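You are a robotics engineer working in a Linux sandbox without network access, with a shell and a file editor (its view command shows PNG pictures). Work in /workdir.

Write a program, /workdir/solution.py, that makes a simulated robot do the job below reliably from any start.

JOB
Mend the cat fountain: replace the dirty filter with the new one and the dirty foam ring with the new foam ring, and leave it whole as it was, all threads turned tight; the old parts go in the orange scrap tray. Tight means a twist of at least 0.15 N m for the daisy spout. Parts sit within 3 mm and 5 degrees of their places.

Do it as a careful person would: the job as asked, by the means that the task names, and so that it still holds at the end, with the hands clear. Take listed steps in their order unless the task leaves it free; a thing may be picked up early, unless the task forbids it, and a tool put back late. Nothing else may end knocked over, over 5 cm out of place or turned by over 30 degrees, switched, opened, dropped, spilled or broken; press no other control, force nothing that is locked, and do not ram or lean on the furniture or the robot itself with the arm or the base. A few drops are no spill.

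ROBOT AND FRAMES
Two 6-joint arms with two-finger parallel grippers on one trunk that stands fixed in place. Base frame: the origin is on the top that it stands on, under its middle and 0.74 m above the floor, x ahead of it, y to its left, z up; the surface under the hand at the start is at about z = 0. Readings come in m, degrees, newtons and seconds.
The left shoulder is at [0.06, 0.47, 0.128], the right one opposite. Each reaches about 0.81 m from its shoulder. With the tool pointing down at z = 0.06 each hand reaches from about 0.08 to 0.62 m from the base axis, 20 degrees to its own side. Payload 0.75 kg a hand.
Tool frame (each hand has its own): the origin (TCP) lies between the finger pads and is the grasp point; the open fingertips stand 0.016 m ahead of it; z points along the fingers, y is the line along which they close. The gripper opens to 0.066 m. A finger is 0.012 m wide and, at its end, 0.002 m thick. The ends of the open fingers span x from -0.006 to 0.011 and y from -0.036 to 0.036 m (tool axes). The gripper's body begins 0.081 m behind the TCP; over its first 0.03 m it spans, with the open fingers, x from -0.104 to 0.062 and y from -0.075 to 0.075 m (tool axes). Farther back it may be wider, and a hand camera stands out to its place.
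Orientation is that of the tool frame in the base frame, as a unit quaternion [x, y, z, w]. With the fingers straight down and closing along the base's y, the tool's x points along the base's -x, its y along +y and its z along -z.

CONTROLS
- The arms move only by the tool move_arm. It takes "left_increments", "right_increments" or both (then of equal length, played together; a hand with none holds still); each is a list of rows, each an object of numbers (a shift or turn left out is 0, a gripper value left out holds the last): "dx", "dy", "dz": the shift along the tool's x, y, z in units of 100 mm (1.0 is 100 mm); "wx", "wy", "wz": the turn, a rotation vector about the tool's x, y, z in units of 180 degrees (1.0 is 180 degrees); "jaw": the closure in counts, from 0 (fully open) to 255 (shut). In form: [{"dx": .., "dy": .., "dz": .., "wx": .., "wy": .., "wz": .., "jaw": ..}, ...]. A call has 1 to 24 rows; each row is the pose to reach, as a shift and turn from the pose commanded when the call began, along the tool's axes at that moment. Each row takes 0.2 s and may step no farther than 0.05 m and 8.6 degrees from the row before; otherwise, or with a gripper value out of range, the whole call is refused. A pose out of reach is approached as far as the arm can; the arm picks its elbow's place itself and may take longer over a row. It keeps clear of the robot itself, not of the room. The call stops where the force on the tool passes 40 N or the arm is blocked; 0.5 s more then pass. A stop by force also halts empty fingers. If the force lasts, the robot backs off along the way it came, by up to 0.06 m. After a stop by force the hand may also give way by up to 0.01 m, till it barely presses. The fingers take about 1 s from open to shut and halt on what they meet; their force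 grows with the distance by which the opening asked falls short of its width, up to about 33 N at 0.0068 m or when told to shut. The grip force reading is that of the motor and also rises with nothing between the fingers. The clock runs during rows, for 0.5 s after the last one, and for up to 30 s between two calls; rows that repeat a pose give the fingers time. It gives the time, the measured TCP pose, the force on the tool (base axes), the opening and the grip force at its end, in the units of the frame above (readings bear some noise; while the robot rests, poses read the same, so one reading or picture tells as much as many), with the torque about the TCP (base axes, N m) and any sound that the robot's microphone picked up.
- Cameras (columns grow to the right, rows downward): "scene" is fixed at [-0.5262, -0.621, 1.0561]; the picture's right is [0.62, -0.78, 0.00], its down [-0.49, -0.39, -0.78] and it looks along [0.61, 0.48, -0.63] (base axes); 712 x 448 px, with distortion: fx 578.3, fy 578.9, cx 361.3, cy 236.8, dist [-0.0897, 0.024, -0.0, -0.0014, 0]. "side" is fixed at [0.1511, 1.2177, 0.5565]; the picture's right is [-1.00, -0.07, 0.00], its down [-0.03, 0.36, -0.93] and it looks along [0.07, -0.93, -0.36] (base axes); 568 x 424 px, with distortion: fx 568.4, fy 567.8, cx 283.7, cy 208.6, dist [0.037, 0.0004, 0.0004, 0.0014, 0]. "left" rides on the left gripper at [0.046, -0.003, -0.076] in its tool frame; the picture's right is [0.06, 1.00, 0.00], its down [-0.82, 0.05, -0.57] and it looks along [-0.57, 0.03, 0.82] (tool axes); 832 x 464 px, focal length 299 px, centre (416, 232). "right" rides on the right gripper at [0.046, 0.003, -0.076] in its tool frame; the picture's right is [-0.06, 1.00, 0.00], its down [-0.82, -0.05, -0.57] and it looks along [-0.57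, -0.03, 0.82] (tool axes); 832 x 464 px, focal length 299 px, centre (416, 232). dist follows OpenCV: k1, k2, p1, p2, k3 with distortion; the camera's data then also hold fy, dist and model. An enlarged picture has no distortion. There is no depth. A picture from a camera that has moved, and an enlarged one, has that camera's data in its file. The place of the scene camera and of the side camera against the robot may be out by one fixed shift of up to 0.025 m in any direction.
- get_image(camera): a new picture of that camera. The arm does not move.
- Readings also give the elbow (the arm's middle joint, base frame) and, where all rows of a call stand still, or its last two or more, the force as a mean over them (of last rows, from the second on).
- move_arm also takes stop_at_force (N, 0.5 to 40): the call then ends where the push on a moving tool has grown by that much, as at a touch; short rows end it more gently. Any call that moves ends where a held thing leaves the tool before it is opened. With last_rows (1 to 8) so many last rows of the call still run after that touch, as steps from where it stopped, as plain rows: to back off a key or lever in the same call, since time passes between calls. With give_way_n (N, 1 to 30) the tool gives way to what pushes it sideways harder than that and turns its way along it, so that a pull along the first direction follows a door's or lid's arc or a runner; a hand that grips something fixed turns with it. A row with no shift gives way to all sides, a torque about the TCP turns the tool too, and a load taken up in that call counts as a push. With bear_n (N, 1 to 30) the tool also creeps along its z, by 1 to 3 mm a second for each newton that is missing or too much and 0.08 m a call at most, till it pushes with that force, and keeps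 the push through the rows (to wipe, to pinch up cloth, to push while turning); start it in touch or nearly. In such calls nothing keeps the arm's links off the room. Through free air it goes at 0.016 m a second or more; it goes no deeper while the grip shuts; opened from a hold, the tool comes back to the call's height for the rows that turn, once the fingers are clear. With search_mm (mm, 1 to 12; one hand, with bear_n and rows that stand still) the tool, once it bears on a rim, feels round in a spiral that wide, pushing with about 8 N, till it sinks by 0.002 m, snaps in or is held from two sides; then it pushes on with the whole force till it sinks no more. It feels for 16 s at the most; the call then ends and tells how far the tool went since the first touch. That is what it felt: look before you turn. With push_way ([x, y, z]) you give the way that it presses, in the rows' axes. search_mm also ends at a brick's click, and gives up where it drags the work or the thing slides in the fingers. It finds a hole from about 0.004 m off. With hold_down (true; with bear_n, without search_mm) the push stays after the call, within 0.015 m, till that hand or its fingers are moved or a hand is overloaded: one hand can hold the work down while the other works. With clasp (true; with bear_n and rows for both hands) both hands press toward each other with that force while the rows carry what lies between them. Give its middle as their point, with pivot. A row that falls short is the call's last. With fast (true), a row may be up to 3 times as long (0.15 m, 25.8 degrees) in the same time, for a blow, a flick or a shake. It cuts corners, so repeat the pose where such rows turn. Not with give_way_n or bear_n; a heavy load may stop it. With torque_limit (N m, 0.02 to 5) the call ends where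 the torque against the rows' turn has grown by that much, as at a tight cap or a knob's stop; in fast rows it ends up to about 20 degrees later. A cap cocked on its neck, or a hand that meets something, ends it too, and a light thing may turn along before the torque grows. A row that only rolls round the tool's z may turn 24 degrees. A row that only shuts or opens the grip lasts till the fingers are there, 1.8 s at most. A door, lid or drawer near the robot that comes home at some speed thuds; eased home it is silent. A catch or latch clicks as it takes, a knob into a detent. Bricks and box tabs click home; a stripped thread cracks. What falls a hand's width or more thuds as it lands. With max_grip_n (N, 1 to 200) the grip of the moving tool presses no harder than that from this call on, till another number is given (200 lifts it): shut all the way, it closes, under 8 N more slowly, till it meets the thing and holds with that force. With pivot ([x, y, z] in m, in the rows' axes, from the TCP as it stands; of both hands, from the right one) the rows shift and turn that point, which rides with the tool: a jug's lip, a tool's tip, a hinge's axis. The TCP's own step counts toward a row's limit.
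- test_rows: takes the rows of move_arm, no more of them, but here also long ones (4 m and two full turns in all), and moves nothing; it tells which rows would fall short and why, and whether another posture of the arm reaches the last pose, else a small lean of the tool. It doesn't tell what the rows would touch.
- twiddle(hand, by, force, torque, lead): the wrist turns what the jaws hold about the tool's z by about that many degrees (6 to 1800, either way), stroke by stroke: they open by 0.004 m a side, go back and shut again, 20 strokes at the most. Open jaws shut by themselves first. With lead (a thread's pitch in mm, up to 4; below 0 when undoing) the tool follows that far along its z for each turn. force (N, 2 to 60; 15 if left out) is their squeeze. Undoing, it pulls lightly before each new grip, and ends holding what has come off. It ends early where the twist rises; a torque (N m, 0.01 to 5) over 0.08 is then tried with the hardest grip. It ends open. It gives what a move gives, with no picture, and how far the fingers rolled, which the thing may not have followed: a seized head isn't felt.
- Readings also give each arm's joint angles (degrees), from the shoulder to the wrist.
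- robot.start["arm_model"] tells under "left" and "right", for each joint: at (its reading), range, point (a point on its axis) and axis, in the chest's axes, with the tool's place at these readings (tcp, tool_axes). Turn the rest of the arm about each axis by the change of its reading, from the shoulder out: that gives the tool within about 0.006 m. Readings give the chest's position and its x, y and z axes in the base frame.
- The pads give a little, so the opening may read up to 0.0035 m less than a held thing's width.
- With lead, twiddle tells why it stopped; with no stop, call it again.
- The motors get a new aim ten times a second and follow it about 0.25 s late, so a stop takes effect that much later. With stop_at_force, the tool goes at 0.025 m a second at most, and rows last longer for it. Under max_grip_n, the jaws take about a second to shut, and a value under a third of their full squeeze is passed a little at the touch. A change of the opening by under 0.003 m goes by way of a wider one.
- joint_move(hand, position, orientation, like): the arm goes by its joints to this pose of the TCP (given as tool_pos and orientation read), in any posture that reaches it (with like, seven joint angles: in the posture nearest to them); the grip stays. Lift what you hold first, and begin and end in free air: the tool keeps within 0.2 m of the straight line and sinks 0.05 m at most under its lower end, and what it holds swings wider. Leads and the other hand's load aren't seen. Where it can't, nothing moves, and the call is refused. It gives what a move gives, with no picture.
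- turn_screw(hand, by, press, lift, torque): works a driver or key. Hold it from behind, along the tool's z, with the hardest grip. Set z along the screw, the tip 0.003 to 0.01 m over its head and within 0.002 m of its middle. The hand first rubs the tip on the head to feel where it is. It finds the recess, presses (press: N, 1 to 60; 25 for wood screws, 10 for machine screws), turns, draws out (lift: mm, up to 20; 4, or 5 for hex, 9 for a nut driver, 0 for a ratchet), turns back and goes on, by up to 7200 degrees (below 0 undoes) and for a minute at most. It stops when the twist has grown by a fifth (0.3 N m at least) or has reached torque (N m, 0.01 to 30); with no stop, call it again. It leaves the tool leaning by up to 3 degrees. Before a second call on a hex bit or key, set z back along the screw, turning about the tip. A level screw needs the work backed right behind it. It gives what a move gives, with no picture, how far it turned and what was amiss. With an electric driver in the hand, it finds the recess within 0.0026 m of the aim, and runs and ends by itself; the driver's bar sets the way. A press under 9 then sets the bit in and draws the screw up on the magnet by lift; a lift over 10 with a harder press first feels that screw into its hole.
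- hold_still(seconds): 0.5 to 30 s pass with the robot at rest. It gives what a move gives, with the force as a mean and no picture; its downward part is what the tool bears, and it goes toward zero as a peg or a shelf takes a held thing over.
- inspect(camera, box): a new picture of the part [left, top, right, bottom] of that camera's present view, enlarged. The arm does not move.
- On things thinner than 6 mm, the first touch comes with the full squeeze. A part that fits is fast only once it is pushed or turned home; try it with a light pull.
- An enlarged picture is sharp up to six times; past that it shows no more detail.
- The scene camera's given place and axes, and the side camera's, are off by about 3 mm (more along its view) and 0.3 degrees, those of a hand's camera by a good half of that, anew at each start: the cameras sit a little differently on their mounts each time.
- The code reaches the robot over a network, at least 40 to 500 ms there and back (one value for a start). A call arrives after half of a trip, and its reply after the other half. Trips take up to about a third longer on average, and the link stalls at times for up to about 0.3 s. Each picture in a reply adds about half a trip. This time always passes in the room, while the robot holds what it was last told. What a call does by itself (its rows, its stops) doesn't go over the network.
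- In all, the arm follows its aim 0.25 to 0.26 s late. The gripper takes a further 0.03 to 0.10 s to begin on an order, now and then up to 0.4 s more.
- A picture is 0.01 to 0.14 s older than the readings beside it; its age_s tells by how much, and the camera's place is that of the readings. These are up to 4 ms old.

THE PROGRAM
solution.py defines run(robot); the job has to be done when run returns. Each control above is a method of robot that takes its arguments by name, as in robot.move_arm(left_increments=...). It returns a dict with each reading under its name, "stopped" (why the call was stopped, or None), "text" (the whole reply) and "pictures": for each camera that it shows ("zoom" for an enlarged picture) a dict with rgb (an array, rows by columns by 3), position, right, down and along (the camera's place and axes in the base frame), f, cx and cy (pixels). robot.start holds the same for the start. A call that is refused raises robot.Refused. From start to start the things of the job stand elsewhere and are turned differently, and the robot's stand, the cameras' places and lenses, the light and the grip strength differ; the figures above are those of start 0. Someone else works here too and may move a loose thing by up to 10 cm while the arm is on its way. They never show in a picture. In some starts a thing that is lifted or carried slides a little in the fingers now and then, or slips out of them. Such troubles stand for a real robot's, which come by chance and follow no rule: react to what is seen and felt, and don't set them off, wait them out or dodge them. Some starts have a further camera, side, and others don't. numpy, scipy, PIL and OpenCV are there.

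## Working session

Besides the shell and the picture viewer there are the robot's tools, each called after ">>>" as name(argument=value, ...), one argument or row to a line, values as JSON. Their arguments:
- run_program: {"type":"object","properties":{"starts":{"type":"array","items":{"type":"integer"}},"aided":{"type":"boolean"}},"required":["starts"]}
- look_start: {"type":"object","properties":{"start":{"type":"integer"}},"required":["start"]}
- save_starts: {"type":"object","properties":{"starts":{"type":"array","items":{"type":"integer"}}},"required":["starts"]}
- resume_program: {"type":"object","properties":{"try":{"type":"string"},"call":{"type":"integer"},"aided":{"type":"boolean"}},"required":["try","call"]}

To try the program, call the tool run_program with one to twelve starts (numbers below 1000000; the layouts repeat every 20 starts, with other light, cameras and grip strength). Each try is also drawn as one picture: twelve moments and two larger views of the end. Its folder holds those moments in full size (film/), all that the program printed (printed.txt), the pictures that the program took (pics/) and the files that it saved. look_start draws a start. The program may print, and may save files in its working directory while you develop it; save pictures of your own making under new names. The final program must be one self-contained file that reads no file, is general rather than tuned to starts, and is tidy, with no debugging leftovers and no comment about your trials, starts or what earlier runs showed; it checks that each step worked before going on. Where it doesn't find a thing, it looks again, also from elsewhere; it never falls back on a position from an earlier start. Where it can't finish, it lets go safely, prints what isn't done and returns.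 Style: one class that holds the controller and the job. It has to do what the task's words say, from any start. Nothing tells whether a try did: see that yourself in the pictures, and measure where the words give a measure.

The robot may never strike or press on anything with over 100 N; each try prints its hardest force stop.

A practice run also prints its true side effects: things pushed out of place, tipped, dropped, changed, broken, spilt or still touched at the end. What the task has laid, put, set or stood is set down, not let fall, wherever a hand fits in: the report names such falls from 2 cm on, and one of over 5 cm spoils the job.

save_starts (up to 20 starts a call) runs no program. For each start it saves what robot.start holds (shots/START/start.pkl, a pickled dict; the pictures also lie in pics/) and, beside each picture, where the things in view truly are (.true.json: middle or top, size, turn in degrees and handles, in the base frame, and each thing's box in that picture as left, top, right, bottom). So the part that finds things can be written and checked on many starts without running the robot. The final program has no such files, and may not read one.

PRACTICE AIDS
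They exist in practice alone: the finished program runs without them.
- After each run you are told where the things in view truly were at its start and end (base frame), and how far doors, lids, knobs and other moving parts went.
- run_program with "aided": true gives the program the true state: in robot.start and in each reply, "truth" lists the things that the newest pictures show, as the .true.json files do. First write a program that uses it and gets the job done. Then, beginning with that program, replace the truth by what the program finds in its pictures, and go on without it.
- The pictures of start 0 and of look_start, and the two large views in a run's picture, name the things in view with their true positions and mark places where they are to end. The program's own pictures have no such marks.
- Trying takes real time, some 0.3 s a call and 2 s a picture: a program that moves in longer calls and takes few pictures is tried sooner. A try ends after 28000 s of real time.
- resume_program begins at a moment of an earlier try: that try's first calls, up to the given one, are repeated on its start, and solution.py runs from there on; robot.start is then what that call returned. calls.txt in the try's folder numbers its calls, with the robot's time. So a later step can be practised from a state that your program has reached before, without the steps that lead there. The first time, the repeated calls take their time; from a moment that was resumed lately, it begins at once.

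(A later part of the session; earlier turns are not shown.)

```bash
cd /workdir/dev; cat k_job.py
```

```text
    # ---------------------------------------------------------------- keeping track of the parts

    def note(self, name, pose):
        """Keep a part's measured pose. Its turn about its own axis does not show, and stays as it was."""
        self.poses[name] = (pose[0], self.aligned(self.poses.get(name, pose)[1], pose[1][:, 2]))

    def by_the_bowl(self, name):
        return np.linalg.norm((self.poses[name][0] - self.poses[BOWL][0])[:2]) < 0.108

    def see_bowl(self, view, reach=0.0):
        """Measure the fountain's place, by the dish while that is on, else by the bowl's rim. Gives whether it was seen."""
        if DISH in self.stack:
            found = self.find_dashes(view, self.poses[DISH][0])
            if found and self.lean_of(found.pose) > 2 * DEG:
                self.note(DISH, found.pose)
            elif found:
                self.put_bowl(found.middle)
        else:
            steps, (place, axes) = np.arange(-reach, reach + 0.001, 0.04), self.poses[BOWL]
            found = self.best_fit([view], BOWL, [((place + [x, y, 0], axes), [0.004, 0.004, 0.0005, 0.2 * DEG])
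                                                 for x in steps for y in steps], 0.025)
            if found:
                self.put_bowl(found.pose[0])
        return found is not None

    def see(self, views, name, centre, reach=0.0):
        """Measure a part where it is thought to be or, failing that, within reach of centre. Gives whether it was seen."""
        if name == BOWL or name in self.stack:
            return self.see_bowl(views[-1]) or (reach > 0 and self.see_bowl(views[-1], reach))
        if name == DISH:
            found = self.find_dashes(views[-1], self.poses[DISH][0] * [1, 1, 0])
            if found:
                self.note(name, (np.r_[found.middle, 0], np.eye(3)))
            return found is not None
        found = None
        if name in self.poses:
            spread = [0.004, 0.004, 0.005, 6 * DEG] if self.by_the_bowl(name) else [0.004, 0.004, 0.0015, DEG]
            found = self.best_fit(views, name, [(self.poses[name], spread)], 0.015)
        if reach and (found is None or found.support < 0.75):
            found = max(filter(None, (found, self.spot_part(views, name, centre, reach))), key=lambda fit: fit.support, default=None)
        if found:
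            self.note(name, found.pose)
        return found is not None

    def see_held(self, hand):
        """Check that the hand still holds its part, and measure how that sits in the fingers. Gives the view."""
        arm, view = self.arms[hand], self.look(hand)
        name, (place, axes) = arm.holds, self.poses[arm.holds]
        if not self.grips(hand, name):
            raise Trouble(f"the {name} has left the {hand} hand")
        if name == DISH:
            found = self.find_dashes(view, place)
        else:
            spread = [0.002, 0.002, 0.002, (0.3 if name == SPOUT else 4) * DEG]
            found = self.best_fit([view], name, [((place + view.tool[:, 2] * shift, axes), spread)
                                                 for shift in (0, -0.003, 0.003, -0.006, 0.006)], 0.008)
        if found:
            self.note(name, found.pose)
            arm.in_hand = self.compose(self.inverse((view.tcp, view.tool)), self.poses[name])
        return view

    def grips(self, hand, name):
        return abs(self.gap(hand) - self.parts[name].width + 0.001) < 0.005

    def circle(self, centre):
        """Views of a place from above and from several sides."""
        hand = self.by_nearness(centre)[0]
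        for side, back in ((0, 0.05), (60, 0.08), (-60, 0.08), (0, 0.16), (120, 0.06), (-120, 0.06)):
            poses = (self.viewpoint(hand, centre, side * DEG, back + more, 0.19, (8 - 200 * more) * DEG) for more in (0, 0.06, 0.12))
            pose = next((pose for pose in poses if pose and self.reaches(hand, *pose)), None)
            if pose:
                self.travel(hand, *pose)
                yield self.look(hand)

    def search(self, name):
        """Look for a part where it was last, then in the bowl, then all over the table."""
        for centre in [self.poses[known][0] for known in dict.fromkeys((name, BOWL)) if known in self.poses]:
            for view in self.circle(centre):
                if self.see([view], name, centre, 0.16):
                    return
        if not any(self.see([view], name, view.place, 0.4) for view in map(self.prepare, self.look_all_over())):
            raise Trouble(f"the {name} is nowhere to be seen")

    def tray_views(self, hand):
        """Views of the tray from either side, past what the hand holds."""
        for side in (0.09, -0.09):
            aim = self.tray[0][:2] + side * self.heading(self.bearing(hand, self.tray[0]) + np.pi / 2)
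            poses = (self.viewpoint(hand, aim, 0, back, z, pitch * DEG)
                     for back, z, pitch in ((0.05, 0.26, 0), (0.0, 0.26, 12), (0.09, 0.23, -10), (0.14, 0.2, -20)))
            pose = next(filter(None, poses), None)
            if pose:
                self.travel(hand, *pose)
                yield self.look(hand)

    def find_tray(self, hand):
        """Look at the tray until two measures agree; where it is not seen, look all over the table."""
        for _ in range(4):
            before = self.tray
            if before is None or not self.see_tray(list(self.tray_views(hand))):
                self.tray = None
                if not self.see_tray(self.look_all_over()):
                    break
            elif np.linalg.norm(self.tray[0] - before[0]) < 0.02:
                return
        raise Trouble("the scrap tray is nowhere to be seen")

    # ---------------------------------------------------------------- taking and setting down

    def opening_for(self, name):
        return min(OPEN, self.parts[name].width + 0.012)

    def caught(self, name):
        """Whether a ring is pinched on the bowl's wall."""
        foot = self.poses[name][0] - self.poses[BOWL][0]
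        return name in RINGS and abs(np.linalg.norm(foot[:2]) - 0.09) < 0.011 and foot[2] < self.parts[BOWL].face[2] - 0.004

    def grasp_pose(self, name, tool):
        part, (foot, axes) = self.parts[name], self.poses[name]
        pads = foot + axes[:, 2] * (part.grip - PAD + 0.004 * abs(tool[:, 0] @ axes[:, 2]) - 0.005 * self.caught(name))
        return pads - tool @ [0.002 * (name in RINGS), 0, PAD], tool

    def plan_grasp(self, hand, name, lean):
        """The best grasp of a part, unlike those that failed. On a ring the hand leans against its axis by lean at least;
        on the other parts it leans only where nothing else will do."""
        ring, caught = name in RINGS, self.caught(name)
        steepest = 50 if ring else 0 if name in self.stack else 30
        pitches = np.arange(-steepest, steepest + 1, 10) * DEG
        tilt = self.aligned(np.eye(3), self.poses[name][1][:, 2] if self.lean_of(self.poses[name]) > 3 * DEG else UP)
        outward = self.bearing(hand, self.poses[name][0])
        if name not in self.stack and self.by_the_bowl(name):
            outward = self.angle_of(self.poses[name][0] - self.poses[BOWL][0])
        choices = []
        for yaw in outward + np.arange(0, 360, 90 if caught else 15) * DEG:
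            for pitch in pitches[np.abs(pitches) >= -lean * ring - DEG]:
                place, tool = self.grasp_pose(name, tilt @ self.downward(yaw, pitch))
                tried = sum(np.linalg.norm(self.turn_of(tool.T @ failed)) < 12 * DEG for failed in self.failed_grasps[name])
                slant = (20 if caught else 3) * pitch ** 2 + 0.1 * (pitch > 0) + 2 * self.lean_of((place, tool)) ** 2
                choices.append((place, tool, slant + 3 * tried + 20 * (abs(pitch) > self.parts[name].slant)))
        return self.easiest(hand, name, self.opening_for(name), choices)

    def view_grasp(self, hand, name, place, tool):
        """Measure a part, and the bowl if that is in the way, from over the grasp. Gives the views."""
        crowded, views = name not in self.stack and self.by_the_bowl(name), []
        for side in (-0.03, 0.03) if crowded else (0,):
            aside = self.overhead(hand, place + side * tool[:, 1] * [1, 1, 0])
            self.travel(hand, aside if side and self.reaches(hand, aside, tool) else place, tool)
            views.append(self.look(hand))
        if crowded and not self.see(views, BOWL, None, 0.04):
            self.search(BOWL)
        if not self.see(views, name, self.poses[name][0], 0.12):
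            self.search(name)
        self.travel(hand, place, tool)
        return views

    def works_up(self, name):
        """Whether a ring that is pinched on the bowl's wall is still on its way to the top."""
        heights = self.heights[name]
        heights.append(self.poses[name][0][2])
        stalled = len(heights) > 2 and heights[-1] < heights[-3] + 0.002
        if stalled and heights[-1] < 0.05:
            raise Trouble(f"the {name} is stuck fast on the bowl's wall")
        return not stalled

    def steady_bowl(self, hand):
        """Hold the bowl still by its riser for a while."""
        choices = [(self.poses[BOWL][0] + UP * 0.1, self.downward(yaw * DEG), 0) for yaw in range(0, 360, 30)]
        place, tool = self.easiest(hand, BOWL, 0.03, choices)
        self.set_fingers(hand, 0.03)
        self.travel(hand, place, tool, within=0.001)
        self.glide(hand, place, tool, stride=0.008)
        self.set_fingers(hand, 0, 8)
        self.call("hold_still", seconds=30)
        self.set_fingers(hand, 0.03)
        self.rise(hand)
        self.set_fingers(hand, OPEN)

    def approach(self, hand, name, lean):
        """Bring the open fingers round a part."""
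        self.set_fingers(hand, OPEN)
        for _ in range(15):
            (place, tool), (foot, axes), bowl = self.plan_grasp(hand, name, lean), self.poses[name], self.poses[BOWL][0]
            self.arms[hand].grasp = tool
            views = self.view_grasp(hand, name, place, tool)
            if self.caught(name) and self.works_up(name):
                self.steady_bowl(hand)
            elif (np.linalg.norm([self.poses[name][0] - foot, self.poses[BOWL][0] - bowl], axis=1).max() < 0.006
                  and self.poses[name][1][:, 2] @ axes[:, 2] > np.cos(5 * DEG)):
                break
        else:
            raise Trouble(f"the {name} does not stay in one place")
        hover = UP * (self.parts[name].height + 0.03 - self.parts[name].grip)
        if self.by_the_bowl(name) and name not in self.stack:
            hover[2] = max(hover[2] + 0.005, 0.1 - place[2])
        self.set_fingers(hand, self.opening_for(name))
        self.settle(hand, self.grasp_pose(name, tool)[0] + hover, tool)
        if name not in self.stack:
            before = self.poses[name][0]
            if not self.see(views + [self.look(hand)], name, before) or np.linalg.norm(self.poses[name][0] - before) > 0.008:
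                raise Trouble(f"the {name} is no longer under the hand")
        place = self.grasp_pose(name, tool)[0]
        if not self.glide(hand, place, tool, stride=0.008) and self.pose(hand)[0][2] > place[2] + 0.005:
            raise Trouble(f"the fingers cannot get round the {name}")

    def close_on(self, hand, name):
        self.set_fingers(hand, 0, self.parts[name].force)
        if not self.grips(hand, name):
            self.set_fingers(hand, self.opening_for(name))
            raise Trouble(f"the fingers missed the {name}")

    def pull(self, hand):
        """Go a little way up. Gives the force that this takes."""
        arm, (place, tool) = self.arms[hand], self.pose(hand)
        arm.strain = 0.0
        self.glide(hand, place + UP * 0.007, tool, stride=0.007)
        return arm.strain

    def ease_out(self, hand, name):
        """Take hold of a ring that may be pinched in the bowl, and give it time to yield while the bowl's weight hangs on it."""
        place, tool = self.pose(hand)
        unladen = self.pull(hand)
        self.glide(hand, place, tool, stride=0.007)
        self.close_on(hand, name)
        for _ in range(5):
            laden = self.pull(hand) > unladen + 3
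            if not self.grips(hand, name):
                raise Trouble(f"the {name} has left the {hand} hand")
            if not laden:
                return
            self.call("hold_still", seconds=30)
        self.glide(hand, place, tool, stride=0.003)
        raise Trouble(f"the {name} does not come out of the bowl")

    def pick(self, hand, name, lean):
        """Take a part and lift it clear."""
        arm, part = self.arms[hand], self.parts[name]
        try:
            self.approach(hand, name, lean)
        except Trouble:
            self.failed_grasps[name].append(arm.grasp)
            raise
        unscrewing = name == SPOUT and name in self.stack
        if unscrewing:
            self.unscrew(hand)
        place, tool = self.pose(hand)
        foot, axes = self.compose(self.inverse((place, tool)), self.poses[name])
        clear = place + UP * max(part.entry - self.poses[name][0][2], 0.005)
        if name in RINGS and name not in self.stack and self.by_the_bowl(name):
            self.ease_out(hand, name)
        elif not unscrewing:
            self.close_on(hand, name)
        arm.holds, arm.in_hand = name, (foot * [1, 0, 1], self.aligned(axes, axes[:, 2] * [1, 0, 1]))
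        self.stack = [other for other in self.stack if other != name]
        if self.by_the_bowl(name) and clear[2] > self.pose(hand)[0][2]:
            self.glide(hand, clear, tool, stride=0.012)
        self.rise(hand)
        self.see_held(hand)

    def carrying_pose(self, hand, foot, yaw):
        """The tool pose that holds its part upright, turned by yaw, with its foot there."""
        return self.compose((foot, self.turn(UP * yaw)), self.inverse(self.arms[hand].in_hand))

    def plan_setting(self, hand, foot):
        """The best turn in which to set the held part down there; dish and cage keep the one that they had."""
        name, yaws = self.arms[hand].holds, np.arange(-180, 180, 10) * DEG
        choices = [(*self.carrying_pose(hand, foot, yaw), 3 * abs(yaw) * (name in (DISH, CAGE))) for yaw in yaws]
        tool = self.easiest(hand, name, self.opening_for(name), choices)[1]
        return self.angle_of((tool @ self.arms[hand].in_hand[1])[:, 0])

    def lower(self, hand, foot, yaw, start):
        """Lower the held part, from this height of its foot on, until it rests. Gives how far above foot it does."""
        place, tool = self.carrying_pose(hand, foot, yaw)
        self.settle(hand, place + UP * (start - foot[2]), tool)
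        self.glide(hand, place - UP * 0.006, tool, stride=0.002 if self.arms[hand].holds == SPOUT else 0.003)
        return self.pose(hand)[0][2] - place[2]

    def release(self, hand):
        """Let go of the part where it rests, and go up."""
        arm, (place, tool) = self.arms[hand], self.pose(hand)
        name, arm.holds = arm.holds, None
        self.poses[name] = self.compose((place, tool), arm.in_hand)
        self.bear(hand)
        self.set_fingers(hand, self.opening_for(name))
        self.glide(hand, place + UP * (self.parts[name].height + 0.024 - self.parts[name].grip), tool)
        self.rise(hand)
        self.set_fingers(hand, OPEN)

    def set_down(self, hand, foot):
        """Set the held part down on the table or in the tray."""
        name, yaw = self.arms[hand].holds, self.plan_setting(hand, foot)
        self.travel(hand, *self.carrying_pose(hand, foot, yaw))
        self.see_held(hand)
        self.move(hand, *self.carrying_pose(hand, foot + UP * 0.035, yaw), step=0.02)
        if self.lower(hand, foot, yaw, foot[2] + 0.018) > 0.009:
            self.spots[len(self.spots)] = (foot, self.parts[name].radius)
            raise Trouble(f"something lies where the {name} was to go")
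        self.release(hand)
        self.poses[name] = (np.r_[self.poses[name][0][:2], foot[2]], self.aligned(self.poses[name][1], UP))
        if not self.see([self.look(hand)], name, foot, 0.08):
            self.search(name)

    def lean_between(self, hand, name, goal):
        """The lean with which a hand carries a part from its place to goal; None if it cannot."""
        leans = [self.lean_for(hand, place) for place in (self.poses[name][0], goal)]
        return None if None in leans else min(leans)

    def set_aside(self, name, hands=None):
        """Move a part to a clear spot that these hands reach."""
        hand = self.by_nearness(self.poses[name][0])[0]
        spot = self.choose_spot(name, hands or [hand])
        lean = self.lean_between(hand, name, spot)
        if lean is None:
            raise Trouble(f"the {name} is out of reach")
        self.pick(hand, name, lean)
        self.set_down(hand, spot)

    def fetch(self, name, goal):
        """Take a part well in a hand that reaches goal, by way of the table if need be. Gives that hand."""
        for _ in range(4):
            hands = [self.main] if name in (DISH, SPOUT) else self.by_nearness(goal)
            leans = {hand: self.lean_between(hand, name, goal) for hand in hands}
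            hand = max((hand for hand in hands if leans[hand] is not None), key=leans.get, default=None)
            if hand is None:
                self.set_aside(name, HANDS)
                continue
            self.pick(hand, name, leans[hand])
            if self.lean_of(self.arms[hand].in_hand) < self.parts[name].slant + 2 * DEG:
                return hand
            self.set_down(hand, self.choose_spot(name, [hand]))
        raise Trouble(f"neither hand can bring the {name} to its place")

    # ---------------------------------------------------------------- the spout's thread

    def regrip_spout(self, hand, wrist, foot):
        """Turn the open hand back to this wrist angle, centre it on the spout, whose foot is at this height, and take hold."""
        self.bear(hand)
        self.roll(hand, wrist - self.wrist(hand))
        self.see_bowl(self.look(hand))
        self.settle(hand, self.poses[BOWL][0] + UP * (foot + self.parts[SPOUT].grip), self.downward(self.yaw(hand)))
        self.close_on(hand, SPOUT)

    def unscrew(self, hand):
        """Turn the spout, which stands between the open fingers, until it lifts without the fountain."""
        part = self.parts[SPOUT]
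        for stroke in range(7):
            self.regrip_spout(hand, WRIST_END, min(part.seat + stroke * THREAD_LEAD * WRIST_END / np.pi, THREAD_START))
            if stroke == 0:
                self.bear(hand, 0.002)
                self.roll(hand, -20 * DEG, step=4 * DEG)
            self.bear(hand)
            stopped = self.roll(hand, -WRIST_END - self.wrist(hand), THREAD_LEAD, step=8 * DEG)
            if stopped:
                raise Trouble(f"the spout does not turn freely ({stopped})")
            if stroke >= 3:
                place, tool = self.pose(hand)
                self.glide(hand, place + UP * 0.008, tool, stride=0.004)
                dish = self.find_dashes(self.look(hand), self.poses[DISH][0])
                if dish and dish.pose[0][2] - self.parts[DISH].radius * self.lean_of(dish.pose) < self.parts[DISH].seat + 0.003:
                    self.poses[SPOUT] = (self.pose(hand)[0] - UP * part.grip, np.eye(3))
                    return
                self.glide(hand, place, tool, stride=0.003)
                self.bear(hand)
            self.set_fingers(hand, OPEN)
        raise Trouble("the spout does not come off")

    def twist(self, hand):
        return self.state[hand + "_moment"][2]

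    def tighten(self, hand, idle):
        """Turn on in small steps. Gives whether the twist has risen to tight."""
        for step in range(30):
            if self.wrist(hand) > WRIST_END + 8 * DEG or (step > 14 and self.twist(hand) - idle < 0.06):
                break
            self.roll(hand, 1.5 * DEG)
            self.call("hold_still", seconds=0.5)
            if self.twist(hand) - idle > TWIST:
                return True
        return False

    def screw(self, hand):
        """Turn the spout, which is held on the riser's tip, until it is tight; then open the fingers."""
        turned, twists = 0.0, []
        while turned < 6 * 2 * np.pi:
            if self.wrist(hand) > WRIST_END - 15 * DEG:
                self.bear(hand)
                self.set_fingers(hand, OPEN)
                self.regrip_spout(hand, -WRIST_END, max(THREAD_START - THREAD_LEAD * turned / (2 * np.pi), self.parts[SPOUT].seat))
            self.bear(hand, 0.002 if turned < 400 * DEG else 0.001)
            before, step = self.wrist(hand), (7 if turned < 700 * DEG else 3.5) * DEG
            stopped = self.roll(hand, min(WRIST_END - before, 23 * step), THREAD_LEAD, step, torque_limit=0.12)
            turned += self.wrist(hand) - before
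            if not stopped:
                twists.append(self.twist(hand))
            elif self.tighten(hand, np.median(twists or [0.05])):
                self.set_fingers(hand, OPEN)
                if turned < 600 * DEG:
                    raise Trouble("the spout jams before it is home")
                return
        self.set_fingers(hand, OPEN)
        raise Trouble("the spout's thread does not catch")

    # ---------------------------------------------------------------- the job

    def in_tray(self, name):
        return (np.abs((self.poses[name][0] - self.tray[0]) @ self.tray[1]) < [*(TRAY_HALF - 0.02), 0.025]).all()

    def tray_place(self, name):
        """The end of the tray that is farther from the other old part, else the one nearer to the fountain."""
        ends = [self.tray[0] + way * 0.034 * self.tray[1][:, 0] for way in (-1, 1)]
        others = [self.poses[other][0] for other in (OLD_FILTER, OLD_FOAM) if other != name and self.in_tray(other)]
        return max(ends, key=lambda end: np.linalg.norm(end - others[0]) if others else -np.linalg.norm(end - self.poses[BOWL][0]))

    def scrap(self, name):
        """Put an old part in the tray."""
        if self.tray is None:
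            self.find_tray(self.main)
        if not self.in_tray(name):
            hand = self.fetch(name, self.tray_place(name))
            self.find_tray(hand)
            self.set_down(hand, self.tray_place(name))
            self.find_tray(hand)
        if not self.in_tray(name):
            raise Trouble(f"the {name} is not in the tray")

    def slip_on(self, hand):
        """Lower the held part over the riser as far as it goes by itself, feeling round for the way in."""
        name, part = self.arms[hand].holds, self.parts[self.arms[hand].holds]
        rest = THREAD_START if name == SPOUT else part.seat
        yaw = self.plan_setting(hand, self.poses[BOWL][0] + UP * rest)
        self.travel(hand, *self.carrying_pose(hand, self.poses[BOWL][0], yaw))
        if name == SPOUT:
            yaw += WRIST_END + self.wrist(hand)
            self.roll(hand, -WRIST_END - self.wrist(hand))
        for _ in range(2 if name == SPOUT else 6):
            self.move(hand, *self.carrying_pose(hand, self.poses[BOWL][0] + UP * (part.entry + 0.015), yaw), step=0.008)
            view = self.see_held(hand)
            if name != DISH and not self.see([view], BOWL, None, 0.12):
                raise Trouble("the fountain is not where it was")
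            # The fingers push the spout's head aside as they settle between its petals; its foot stays near the tool's axis.
            askew = np.clip(0.75 * self.arms[hand].in_hand[0][:2], -0.002, 0.002) * (name == SPOUT)
            shift = view.tool[:2, :2] @ (askew + FEELING[self.misses[name] % len(FEELING)])
            if self.lower(hand, self.poses[BOWL][0] + np.r_[shift, rest], yaw, part.entry + 0.012) < 0.004:
                return
            self.misses[name] += 1
            self.glide(hand, *self.carrying_pose(hand, self.poses[BOWL][0] + UP * (part.entry + 0.005), yaw))
        raise Trouble(f"the {name} does not go on")

    def seated(self, view, name, slack=0.004):
        """Whether the view shows the top part of the stack in its place."""
        if not self.see([view], BOWL, None, 0.08):
            return False
        seat, axes = self.poses[BOWL][0] + UP * self.parts[name].seat, self.aligned(self.poses[name][1], UP)
        if name == DISH:
            found = self.find_dashes(view, seat)
        else:
            spread = [0.001, 0.001, 0.003, (1 if name == SPOUT else 3) * DEG]
            found = self.best_fit([view], name, [((seat + UP * rise, axes), spread) for rise in (0, 0.006, 0.012)], 0.003)
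        return (found is not None and np.linalg.norm(found.pose[0] - seat) < slack
                and self.lean_of(found.pose) < (1.2 if name == DISH else 5) * DEG)

    def mount(self, name):
        """Put a part on the riser."""
        if name == DISH and not self.see([self.look(self.main)], BOWL, None):
            self.search(BOWL)
        hand = self.fetch(name, self.poses[BOWL][0])
        self.slip_on(hand)
        self.stack.append(name)
        if name == SPOUT:
            self.arms[hand].holds = None
            self.screw(hand)
            self.rise(hand)
        else:
            self.release(hand)
        self.put_bowl(self.poses[BOWL][0])
        if not (self.seated(self.look(hand), name) or any(self.seated(view, name) for view in self.circle(self.poses[BOWL][0]))):
            raise Trouble(f"the {name} does not sit in its place")

    def gather(self):
        """Find the new parts, so that the hands keep clear of them."""
        for name in (NEW_FOAM, NEW_FILTER):
            if name not in self.poses:
                self.search(name)

    def take_out(self, name):
        if self.by_the_bowl(name):
            self.set_aside(name)

    def recover(self, hand, name):
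        """Find a part that has left this hand: back on the riser, or else wherever it lies."""
        under_hand = self.poses[name] = (self.pose(hand)[0] * [1, 1, 0], self.aligned(self.poses[name][1], UP))
        self.set_fingers(hand, OPEN)
        if self.by_the_bowl(name):
            self.stack.append(name)
            self.put_bowl(self.poses[BOWL][0])
            if self.seated(self.look(hand), name, 0.014):
                return
            self.stack.pop()
            self.poses[name] = under_hand
        self.search(name)

    def free_hands(self):
        """Set down what is still held, look for what was lost, and raise the open hands."""
        for hand, arm in self.arms.items():
            name = arm.holds
            if name and self.grips(hand, name):
                self.set_down(hand, self.choose_spot(name, [hand]))
            elif not arm.parked:
                arm.holds = None
                self.set_fingers(hand, min(OPEN, self.gap(hand) + 0.012))
                self.rise(hand)
                if name:
                    self.recover(hand, name)

    def attempt(self, step, *arguments):
        for tries in range(1, TRIES + 1):
            try:
                if tries > 1:
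                    self.free_hands()
                if tries > 1 and self.room is not None:
                    self.search(BOWL)
                return step(*arguments)
            except Trouble as trouble:
                if tries == TRIES:
                    raise
                print(f"Trying again: {trouble}.")

    def plan(self):
        self.survey()
        self.choose_spot(OLD_FILTER, HANDS)
        self.choose_spot(DISH, [self.main])

    def steps(self):
        steps = [("look over the table", self.plan)]
        steps += [(f"take off the {name}", self.take_out, name) for name in (SPOUT, DISH, CAGE)]
        steps += [("find the new parts", self.gather)]
        steps += [(f"scrap the {name}", self.scrap, name) for name in (OLD_FILTER, OLD_FOAM)]
        steps += [("clear the bowl", self.take_out, NEW_FILTER)]
        return steps + [(f"put on the {name}", self.mount, name) for name in (NEW_FOAM, NEW_FILTER, CAGE, DISH, SPOUT)]

    def withdraw(self):
        """Let go of everything safely and take both hands away."""
        for action, *arguments in [(self.free_hands,)] + [(self.park, hand) for hand in HANDS]:
            try:
                action(*arguments)
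            except Trouble as trouble:
                print(f"While withdrawing: {trouble}.")

    def mend(self):
        steps = self.steps()
        for done, (_, step, *arguments) in enumerate(steps):
            try:
                self.attempt(step, *arguments)
            except Trouble as trouble:
                print(f"Giving up: {trouble}. Not done: {', '.join(what for what, *_ in steps[done:])}.")
                break
        else:
            print("The fountain is mended and the old parts are in the tray.")
        self.withdraw()
```

```bash
cd /workdir/dev; cat k_kin.py
```

```text
    # ---------------------------------------------------------------- kinematics

    @staticmethod
    def turn(vector):
        return cv2.Rodrigues(np.asarray(vector, float))[0]

    @staticmethod
    def turn_of(matrix):
        return Rotation.from_matrix(matrix).as_rotvec()

    @staticmethod
    def heading(angle):
        return np.array([np.cos(angle), np.sin(angle)])

    @staticmethod
    def angle_of(vector):
        return np.arctan2(vector[1], vector[0])

    @staticmethod
    def wrap(angle):
        return (angle + np.pi) % (2 * np.pi) - np.pi

    def downward(self, yaw, pitch=0.0, roll=0.0):
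        """Tool axes with the fingers down and the camera facing yaw; pitch > 0 makes it look more steeply down."""
        return self.turn(UP * yaw) @ np.diag([-1.0, 1.0, -1.0]) @ self.turn([0, pitch, 0]) @ self.turn([roll, 0, 0])

    @staticmethod
    def compose(pose, inner):
        return pose[0] + pose[1] @ inner[0], pose[1] @ inner[1]

    @staticmethod
    def inverse(pose):
        return -pose[1].T @ pose[0], pose[1].T

    def aligned(self, axes, direction):
        """These axes, leaned the shortest way so that their z points along direction."""
        hinge = np.cross(axes[:, 2], direction)
        sine = np.linalg.norm(hinge)
        return self.turn(hinge * np.arctan2(sine, axes[:, 2] @ direction) / max(sine, 1e-9)) @ axes

    @staticmethod
    def lean_of(pose):
        return np.arccos(min(1.0, abs(pose[1][2, 2])))

    def new_arm(self, hand):
        model, picture = self.state["arm_model"][hand], self.state["pictures"][hand]
        chest = np.array(self.state["chest position"])
        at, axes = np.array(model["at"])[JOINTS] * DEG, np.array(model["axis"])[JOINTS]
        tcp, points = np.array(model["tcp"]) + chest, np.array(model["point"])[JOINTS] + chest
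        tool = Rotation.from_matrix(np.array(model["tool_axes"]).T).as_matrix()
        points[5], axes[5] = tcp, tool[:, 2] * np.sign(axes[5] @ tool[:, 2])
        return SimpleNamespace(
            at=at, limits=np.array(model["range"])[JOINTS] * DEG, axes=axes / np.linalg.norm(axes, axis=1)[:, None],
            points=points, shoulder=points[1, :2], tcp=tcp, tool=tool, clockwise=np.sign(axes[5] @ tool[:, 2]),
            mount=(tool.T @ (picture["position"] - tcp), self.picture_axes(picture) @ tool),
            offsets=np.zeros(6), mount_error=np.zeros(6), balance=np.ones(3, np.float32),
            command=at, bias=np.zeros(6), play=PLAY, drags=[7.0] * 3, strain=0.0,
            grasp=tool, holds=None, in_hand=None, parked=False)

    def chain(self, hand, q):
        """Tool place and axes, and each joint's axis and a point on it, at joint angles q."""
        arm = self.arms[hand]
        rotation, shift = np.eye(3), np.zeros(3)
        axes, points = np.empty((6, 3)), np.empty((6, 3))
        for i in range(6):
            axes[i], points[i] = rotation @ arm.axes[i], rotation @ arm.points[i] + shift
            rotation = rotation @ self.turn(arm.axes[i] * (q[i] - arm.at[i]))
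            shift = points[i] - rotation @ arm.points[i]
        return rotation @ arm.tcp + shift, rotation @ arm.tool, axes, points

    def solve(self, hand, place, tool, q=None):
        """Joint angles that give this tool pose, or None."""
        arm = self.arms[hand]
        if q is None:
            q = np.array([self.angle_of(place[:2] - arm.shoulder) * arm.axes[0, 2], 0, 90 * DEG, 0, 90 * DEG, 0])
            _, have, axes, _ = self.chain(hand, q)
            q[5] = np.arctan2(np.cross(have[:, 1], tool[:, 1]) @ axes[5], have[:, 1] @ tool[:, 1])
        for _ in range(30):
            at, have, axes, points = self.chain(hand, q)
            miss = np.r_[place - at, cv2.Rodrigues(tool @ have.T)[0].ravel()]
            if np.abs(miss).max() < 2e-5:
                return q
            jacobian = np.vstack([np.cross(axes, at - points).T, axes.T])
            step = np.linalg.solve(jacobian.T @ jacobian + 1e-7 * np.eye(6), jacobian.T @ miss)
            q = q + step * min(1.0, 0.5 / np.abs(step).max())
        return None

    def joints_for(self, hand, place, tool, near=None, spare=2 * DEG):
        """Motor angles that truly put the tool there, or None where it is out of reach."""
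        arm = self.arms[hand]
        q = self.solve(hand, np.asarray(place, float), tool, None if near is None else near + arm.offsets)
        if q is None:
            return None
        q = q - arm.offsets
        inside = (q > arm.limits[:, 0] + spare).all() and (q < arm.limits[:, 1] - spare).all()
        return q if inside and q[2] > 10 * DEG + spare and abs(q[3]) < 80 * DEG else None

    def joints(self, hand):
        """Motor angles now; the pose reading gives them more finely than their own readings."""
        rough = np.array(self.state[hand + "_joint angles"])[JOINTS] * DEG
        tool = Rotation.from_quat(self.state[hand + "_orientation"]).as_matrix()
        fine = self.solve(hand, np.array(self.state[hand + "_tool_pos"]), tool, rough)
        return fine if fine is not None and np.abs(fine - rough).max() < DEG else rough

    def pose(self, hand):
        """Where the tool truly is."""
        return self.chain(hand, self.joints(hand) + self.arms[hand].offsets)[:2]

    def yaw(self, hand):
        return self.angle_of(self.pose(hand)[1][:, 1]) - np.pi / 2

    def wrist(self, hand):
        """The wrist's angle, clockwise from above; 0 is the middle of its range."""
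        return self.joints(hand)[5] * self.arms[hand].clockwise

    def bearing(self, hand, place):
        return self.angle_of(np.asarray(place)[:2] - self.arms[hand].shoulder)

    def by_nearness(self, place):
        return sorted(HANDS, key=lambda hand: np.linalg.norm(place[:2] - self.arms[hand].shoulder))

    def gap(self, hand):
        return self.state[hand + "_finger_gap"]

    # ---------------------------------------------------------------- motion

    def call(self, control, **arguments):
        try:
            reply = getattr(self.robot, control)(**arguments)
        except self.robot.Refused as refusal:
            raise Trouble(f"the robot refused a call ({refusal})") from None
        if "left_tool_pos" in reply:
            self.state = reply
        return reply

    def rows(self, hand, commands):
        """Motor commands as the rows of a call."""
        place, tool = self.chain(hand, self.arms[hand].command)[:2]
        rows, turn = [], np.zeros(3)
        for command in commands:
            to, axes = self.chain(hand, command)[:2]
            short = self.turn_of(tool.T @ axes)
            long = short * (1 - 2 * np.pi / max(np.linalg.norm(short), 1e-9))
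            turn = short if np.linalg.norm(short - turn) <= np.linalg.norm(long - turn) else long
            values = np.r_[tool.T @ (to - place) * 10, turn / np.pi].round(7)
            rows.append(dict(zip(("dx", "dy", "dz", "wx", "wy", "wz"), values.tolist())))
        return {hand + "_increments": rows}

    def send(self, hand, commands, **options):
        """Play these motor commands as rows. Gives the reason for a stop, if any."""
        arm = self.arms[hand]
        steps, last = [], arm.command
        for command in commands:
            (a, a_axes), (b, b_axes) = self.chain(hand, last)[:2], self.chain(hand, command)[:2]
            turn = self.turn_of(a_axes.T @ b_axes)
            rolls_only = np.linalg.norm(b - a) < 1e-5 and np.linalg.norm(turn[:2]) < 1e-4
            count = 1 + int(max(np.linalg.norm(b - a) / 0.047, np.linalg.norm(turn) / ((23 if rolls_only else 8.2) * DEG)))
            steps += list(np.linspace(last, command, count + 1)[1:])
            last = command
        while steps:
            count = int(np.argmax(np.abs(np.array(steps[:24]) - arm.command)[:, [0, 5]].sum(1) > 170 * DEG)) or len(steps[:24])
            reply = self.call("move_arm", **self.rows(hand, steps[:count]), **options)
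            stopped = reply["stopped"] or ("the end of its reach" if "out of reach" in reply["text"] else None)
            if stopped:
                arm.command = self.joints(hand)
                return stopped
            arm.command, steps = steps[count - 1], steps[count:]
        return None

    def drive(self, hand, path, fade=0):
        """Drive the motors along a path, each led by its play. With fade they end in a dying sway,
        which leaves them at rest in the middle of the play."""
        arm = self.arms[hand]
        ways = np.clip(np.diff([self.joints(hand), *path], axis=0) / (0.02 * DEG), -1, 1)
        sways = np.r_[np.linspace(2.4, 0.6, fade) * (-1.0) ** np.arange(fade), 0] if fade else []
        stopped = self.send(hand, [q + arm.bias + way * arm.play for q, way in zip(path, ways)]
                            + [path[-1] + arm.bias + sway * PLAY for sway in sways])
        if stopped:
            raise Trouble(f"the {hand} hand met something ({stopped})")

    def goal(self, hand, place, tool):
        q = self.joints_for(hand, place, tool, spare=0)
        if q is None:
            raise Trouble(f"a pose is out of the {hand} arm's reach")
        return q

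    @staticmethod
    def shares(steps, eased=True):
        """How far along a path each of its rows lies."""
        count = int(np.ceil(max(steps, 1)))
        pace = np.r_[0.4, np.ones(count - 1), 0.45, 0.15] if eased and count > 2 else np.ones(count)
        return np.cumsum(pace) / pace.sum()

    def line(self, hand, place, tool, step, eased=True):
        """Motor angles along a straight line to the pose; where that leaves the arm's reach, those of a sweep."""
        q, (start, start_tool) = self.joints(hand), self.pose(hand)
        spin = (self.goal(hand, place, tool)[5] - q[5]) * self.arms[hand].clockwise
        rest = self.turn_of((start_tool @ self.turn(UP * spin)).T @ tool)
        angle, path = abs(spin + rest[2]) + np.linalg.norm(rest[:2]), []
        for s in self.shares(max(np.linalg.norm(place - start) / step, angle / (6.5 * DEG)), eased):
            q = self.joints_for(hand, start + s * (place - start), start_tool @ self.turn(UP * spin * s) @ self.turn(rest * s), q, -DEG)
            if q is None:
                return self.sweep(hand, place, tool, step)
            path.append(q)
        return path

    def sweep(self, hand, place, tool, step):
        """Motor angles to the pose with all joints turning evenly, and the tool rising or sinking evenly where it can."""
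        arm, q, goal, start = self.arms[hand], self.joints(hand), self.goal(hand, place, tool), self.pose(hand)[0]
        poses = [self.chain(hand, way + arm.offsets)[:2] for way in np.linspace(q, goal, 9)]
        length, angle = np.sum([(np.linalg.norm(b[0] - a[0]), np.linalg.norm(self.turn_of(a[1].T @ b[1])))
                                for a, b in zip(poses, poses[1:])], 0)
        path = []
        for s in self.shares(max(length / step, angle / (6.5 * DEG))):
            even = q + s * (goal - q)
            at, axes = self.chain(hand, even + arm.offsets)[:2]
            level = self.joints_for(hand, np.r_[at[:2], start[2] + s * (place[2] - start[2])], axes, even, 0)
            path.append(even if level is None else level)
        return path

    def move(self, hand, place, tool, step=0.03):
        self.drive(hand, self.line(hand, place, tool, step))

    def swing(self, hand, place, tool, step=0.04):
        self.drive(hand, self.sweep(hand, place, tool, step))

    def settle(self, hand, place, tool, within=0.0008, path=None):
        """Go to a pose in free air and trim the motors' sag until the readings agree with it."""
        arm = self.arms[hand]
        path = path or self.line(hand, place, tool, 0.02)
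        for _ in range(4):
            self.drive(hand, path, fade=6)
            miss, path = path[-1] - self.joints(hand), path[-1:]
            arm.bias = np.clip(arm.bias + 0.8 * miss, -SAG, SAG)
            if np.linalg.norm((place - self.pose(hand)[0]) * [1, 1, 0.3]) < within and np.abs(miss).max() < 0.7 * DEG:
                break

    def glide(self, hand, place, tool, stride=0.015, pace=0.004):
        """Go straight up or down in strides, each corrected by what the last one missed.
        Gives False where the push on its way down outgrows the joints' own drag."""
        arm = self.arms[hand]
        path = self.line(hand, place, tool, min(pace, stride), eased=False)
        down, trims = place[2] < self.pose(hand)[0][2], [(arm.bias, arm.play)] * 2
        for part in np.array_split(path, int(np.ceil(len(path) * min(pace / stride, 1)))) + [path[-1:]] * 2:
            way, height = np.clip((part[-1] - self.joints(hand)) / (0.1 * DEG), -1, 1), self.pose(hand)[0][2]
            if (height - place[2]) * (1 if down else -1) < 0.0012:
                break
            self.drive(hand, part)
            miss, push = part[-1] - self.joints(hand), self.state[hand + "_ft_force"][2]
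            arm.strain = max(arm.strain, -push)
            lag = self.pose(hand)[0][2] - self.chain(hand, part[-1] + arm.offsets)[0][2]
            if down and push > np.percentile(arm.drags[-25:], 75) + TOUCH and lag > 0.001:
                arm.bias, arm.play = trims[-2]
                self.bear(hand)
                return False
            if height - self.pose(hand)[0][2] > 0.7 * stride:
                arm.drags.append(push)
            trims.append((arm.bias, arm.play))
            arm.play = np.clip(arm.play + 0.4 * miss * way, 0.5 * PLAY, 1.6 * PLAY)
            arm.bias = np.clip(arm.bias + 0.4 * miss, -SAG, SAG)
        return True

    def sinking(self, hand):
        """The motors' turn for each metre that the tool goes straight down."""
        place, _, axes, points = self.chain(hand, self.joints(hand) + self.arms[hand].offsets)
        return np.linalg.solve(np.vstack([np.cross(axes, place - points).T, axes.T]), np.r_[-UP, 0, 0, 0])

    def bear(self, hand, depth=0.0):
        """Let the arm rest where it is, or make it bear down as if to go this much deeper."""
        arm, sinking = self.arms[hand], self.sinking(hand)
        push = sinking * depth + arm.play * np.clip(sinking, -1, 1) * (depth > 0)
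        self.send(hand, [np.r_[(self.joints(hand) + arm.bias + push)[:5], arm.command[5]]])

    def roll(self, hand, angle, lead=0.0, step=20 * DEG, **options):
        """Turn the wrist, clockwise from above, sinking by lead for each full turn. Gives the reason for a stop, if any."""
        arm = self.arms[hand]
        turn = (np.eye(6)[5] * arm.clockwise + self.sinking(hand) * lead / (2 * np.pi)) * angle
        return self.send(hand, np.linspace(arm.command, arm.command + turn, int(np.ceil(abs(angle) / step)) + 1)[1:], **options)

    def set_fingers(self, hand, opening, force=200):
        jaw = int(round(255 * np.clip(1 - opening / OPEN, 0, 1)))
        self.call("move_arm", **{hand + "_increments": [{"jaw": jaw}] * 2}, max_grip_n=force)
```

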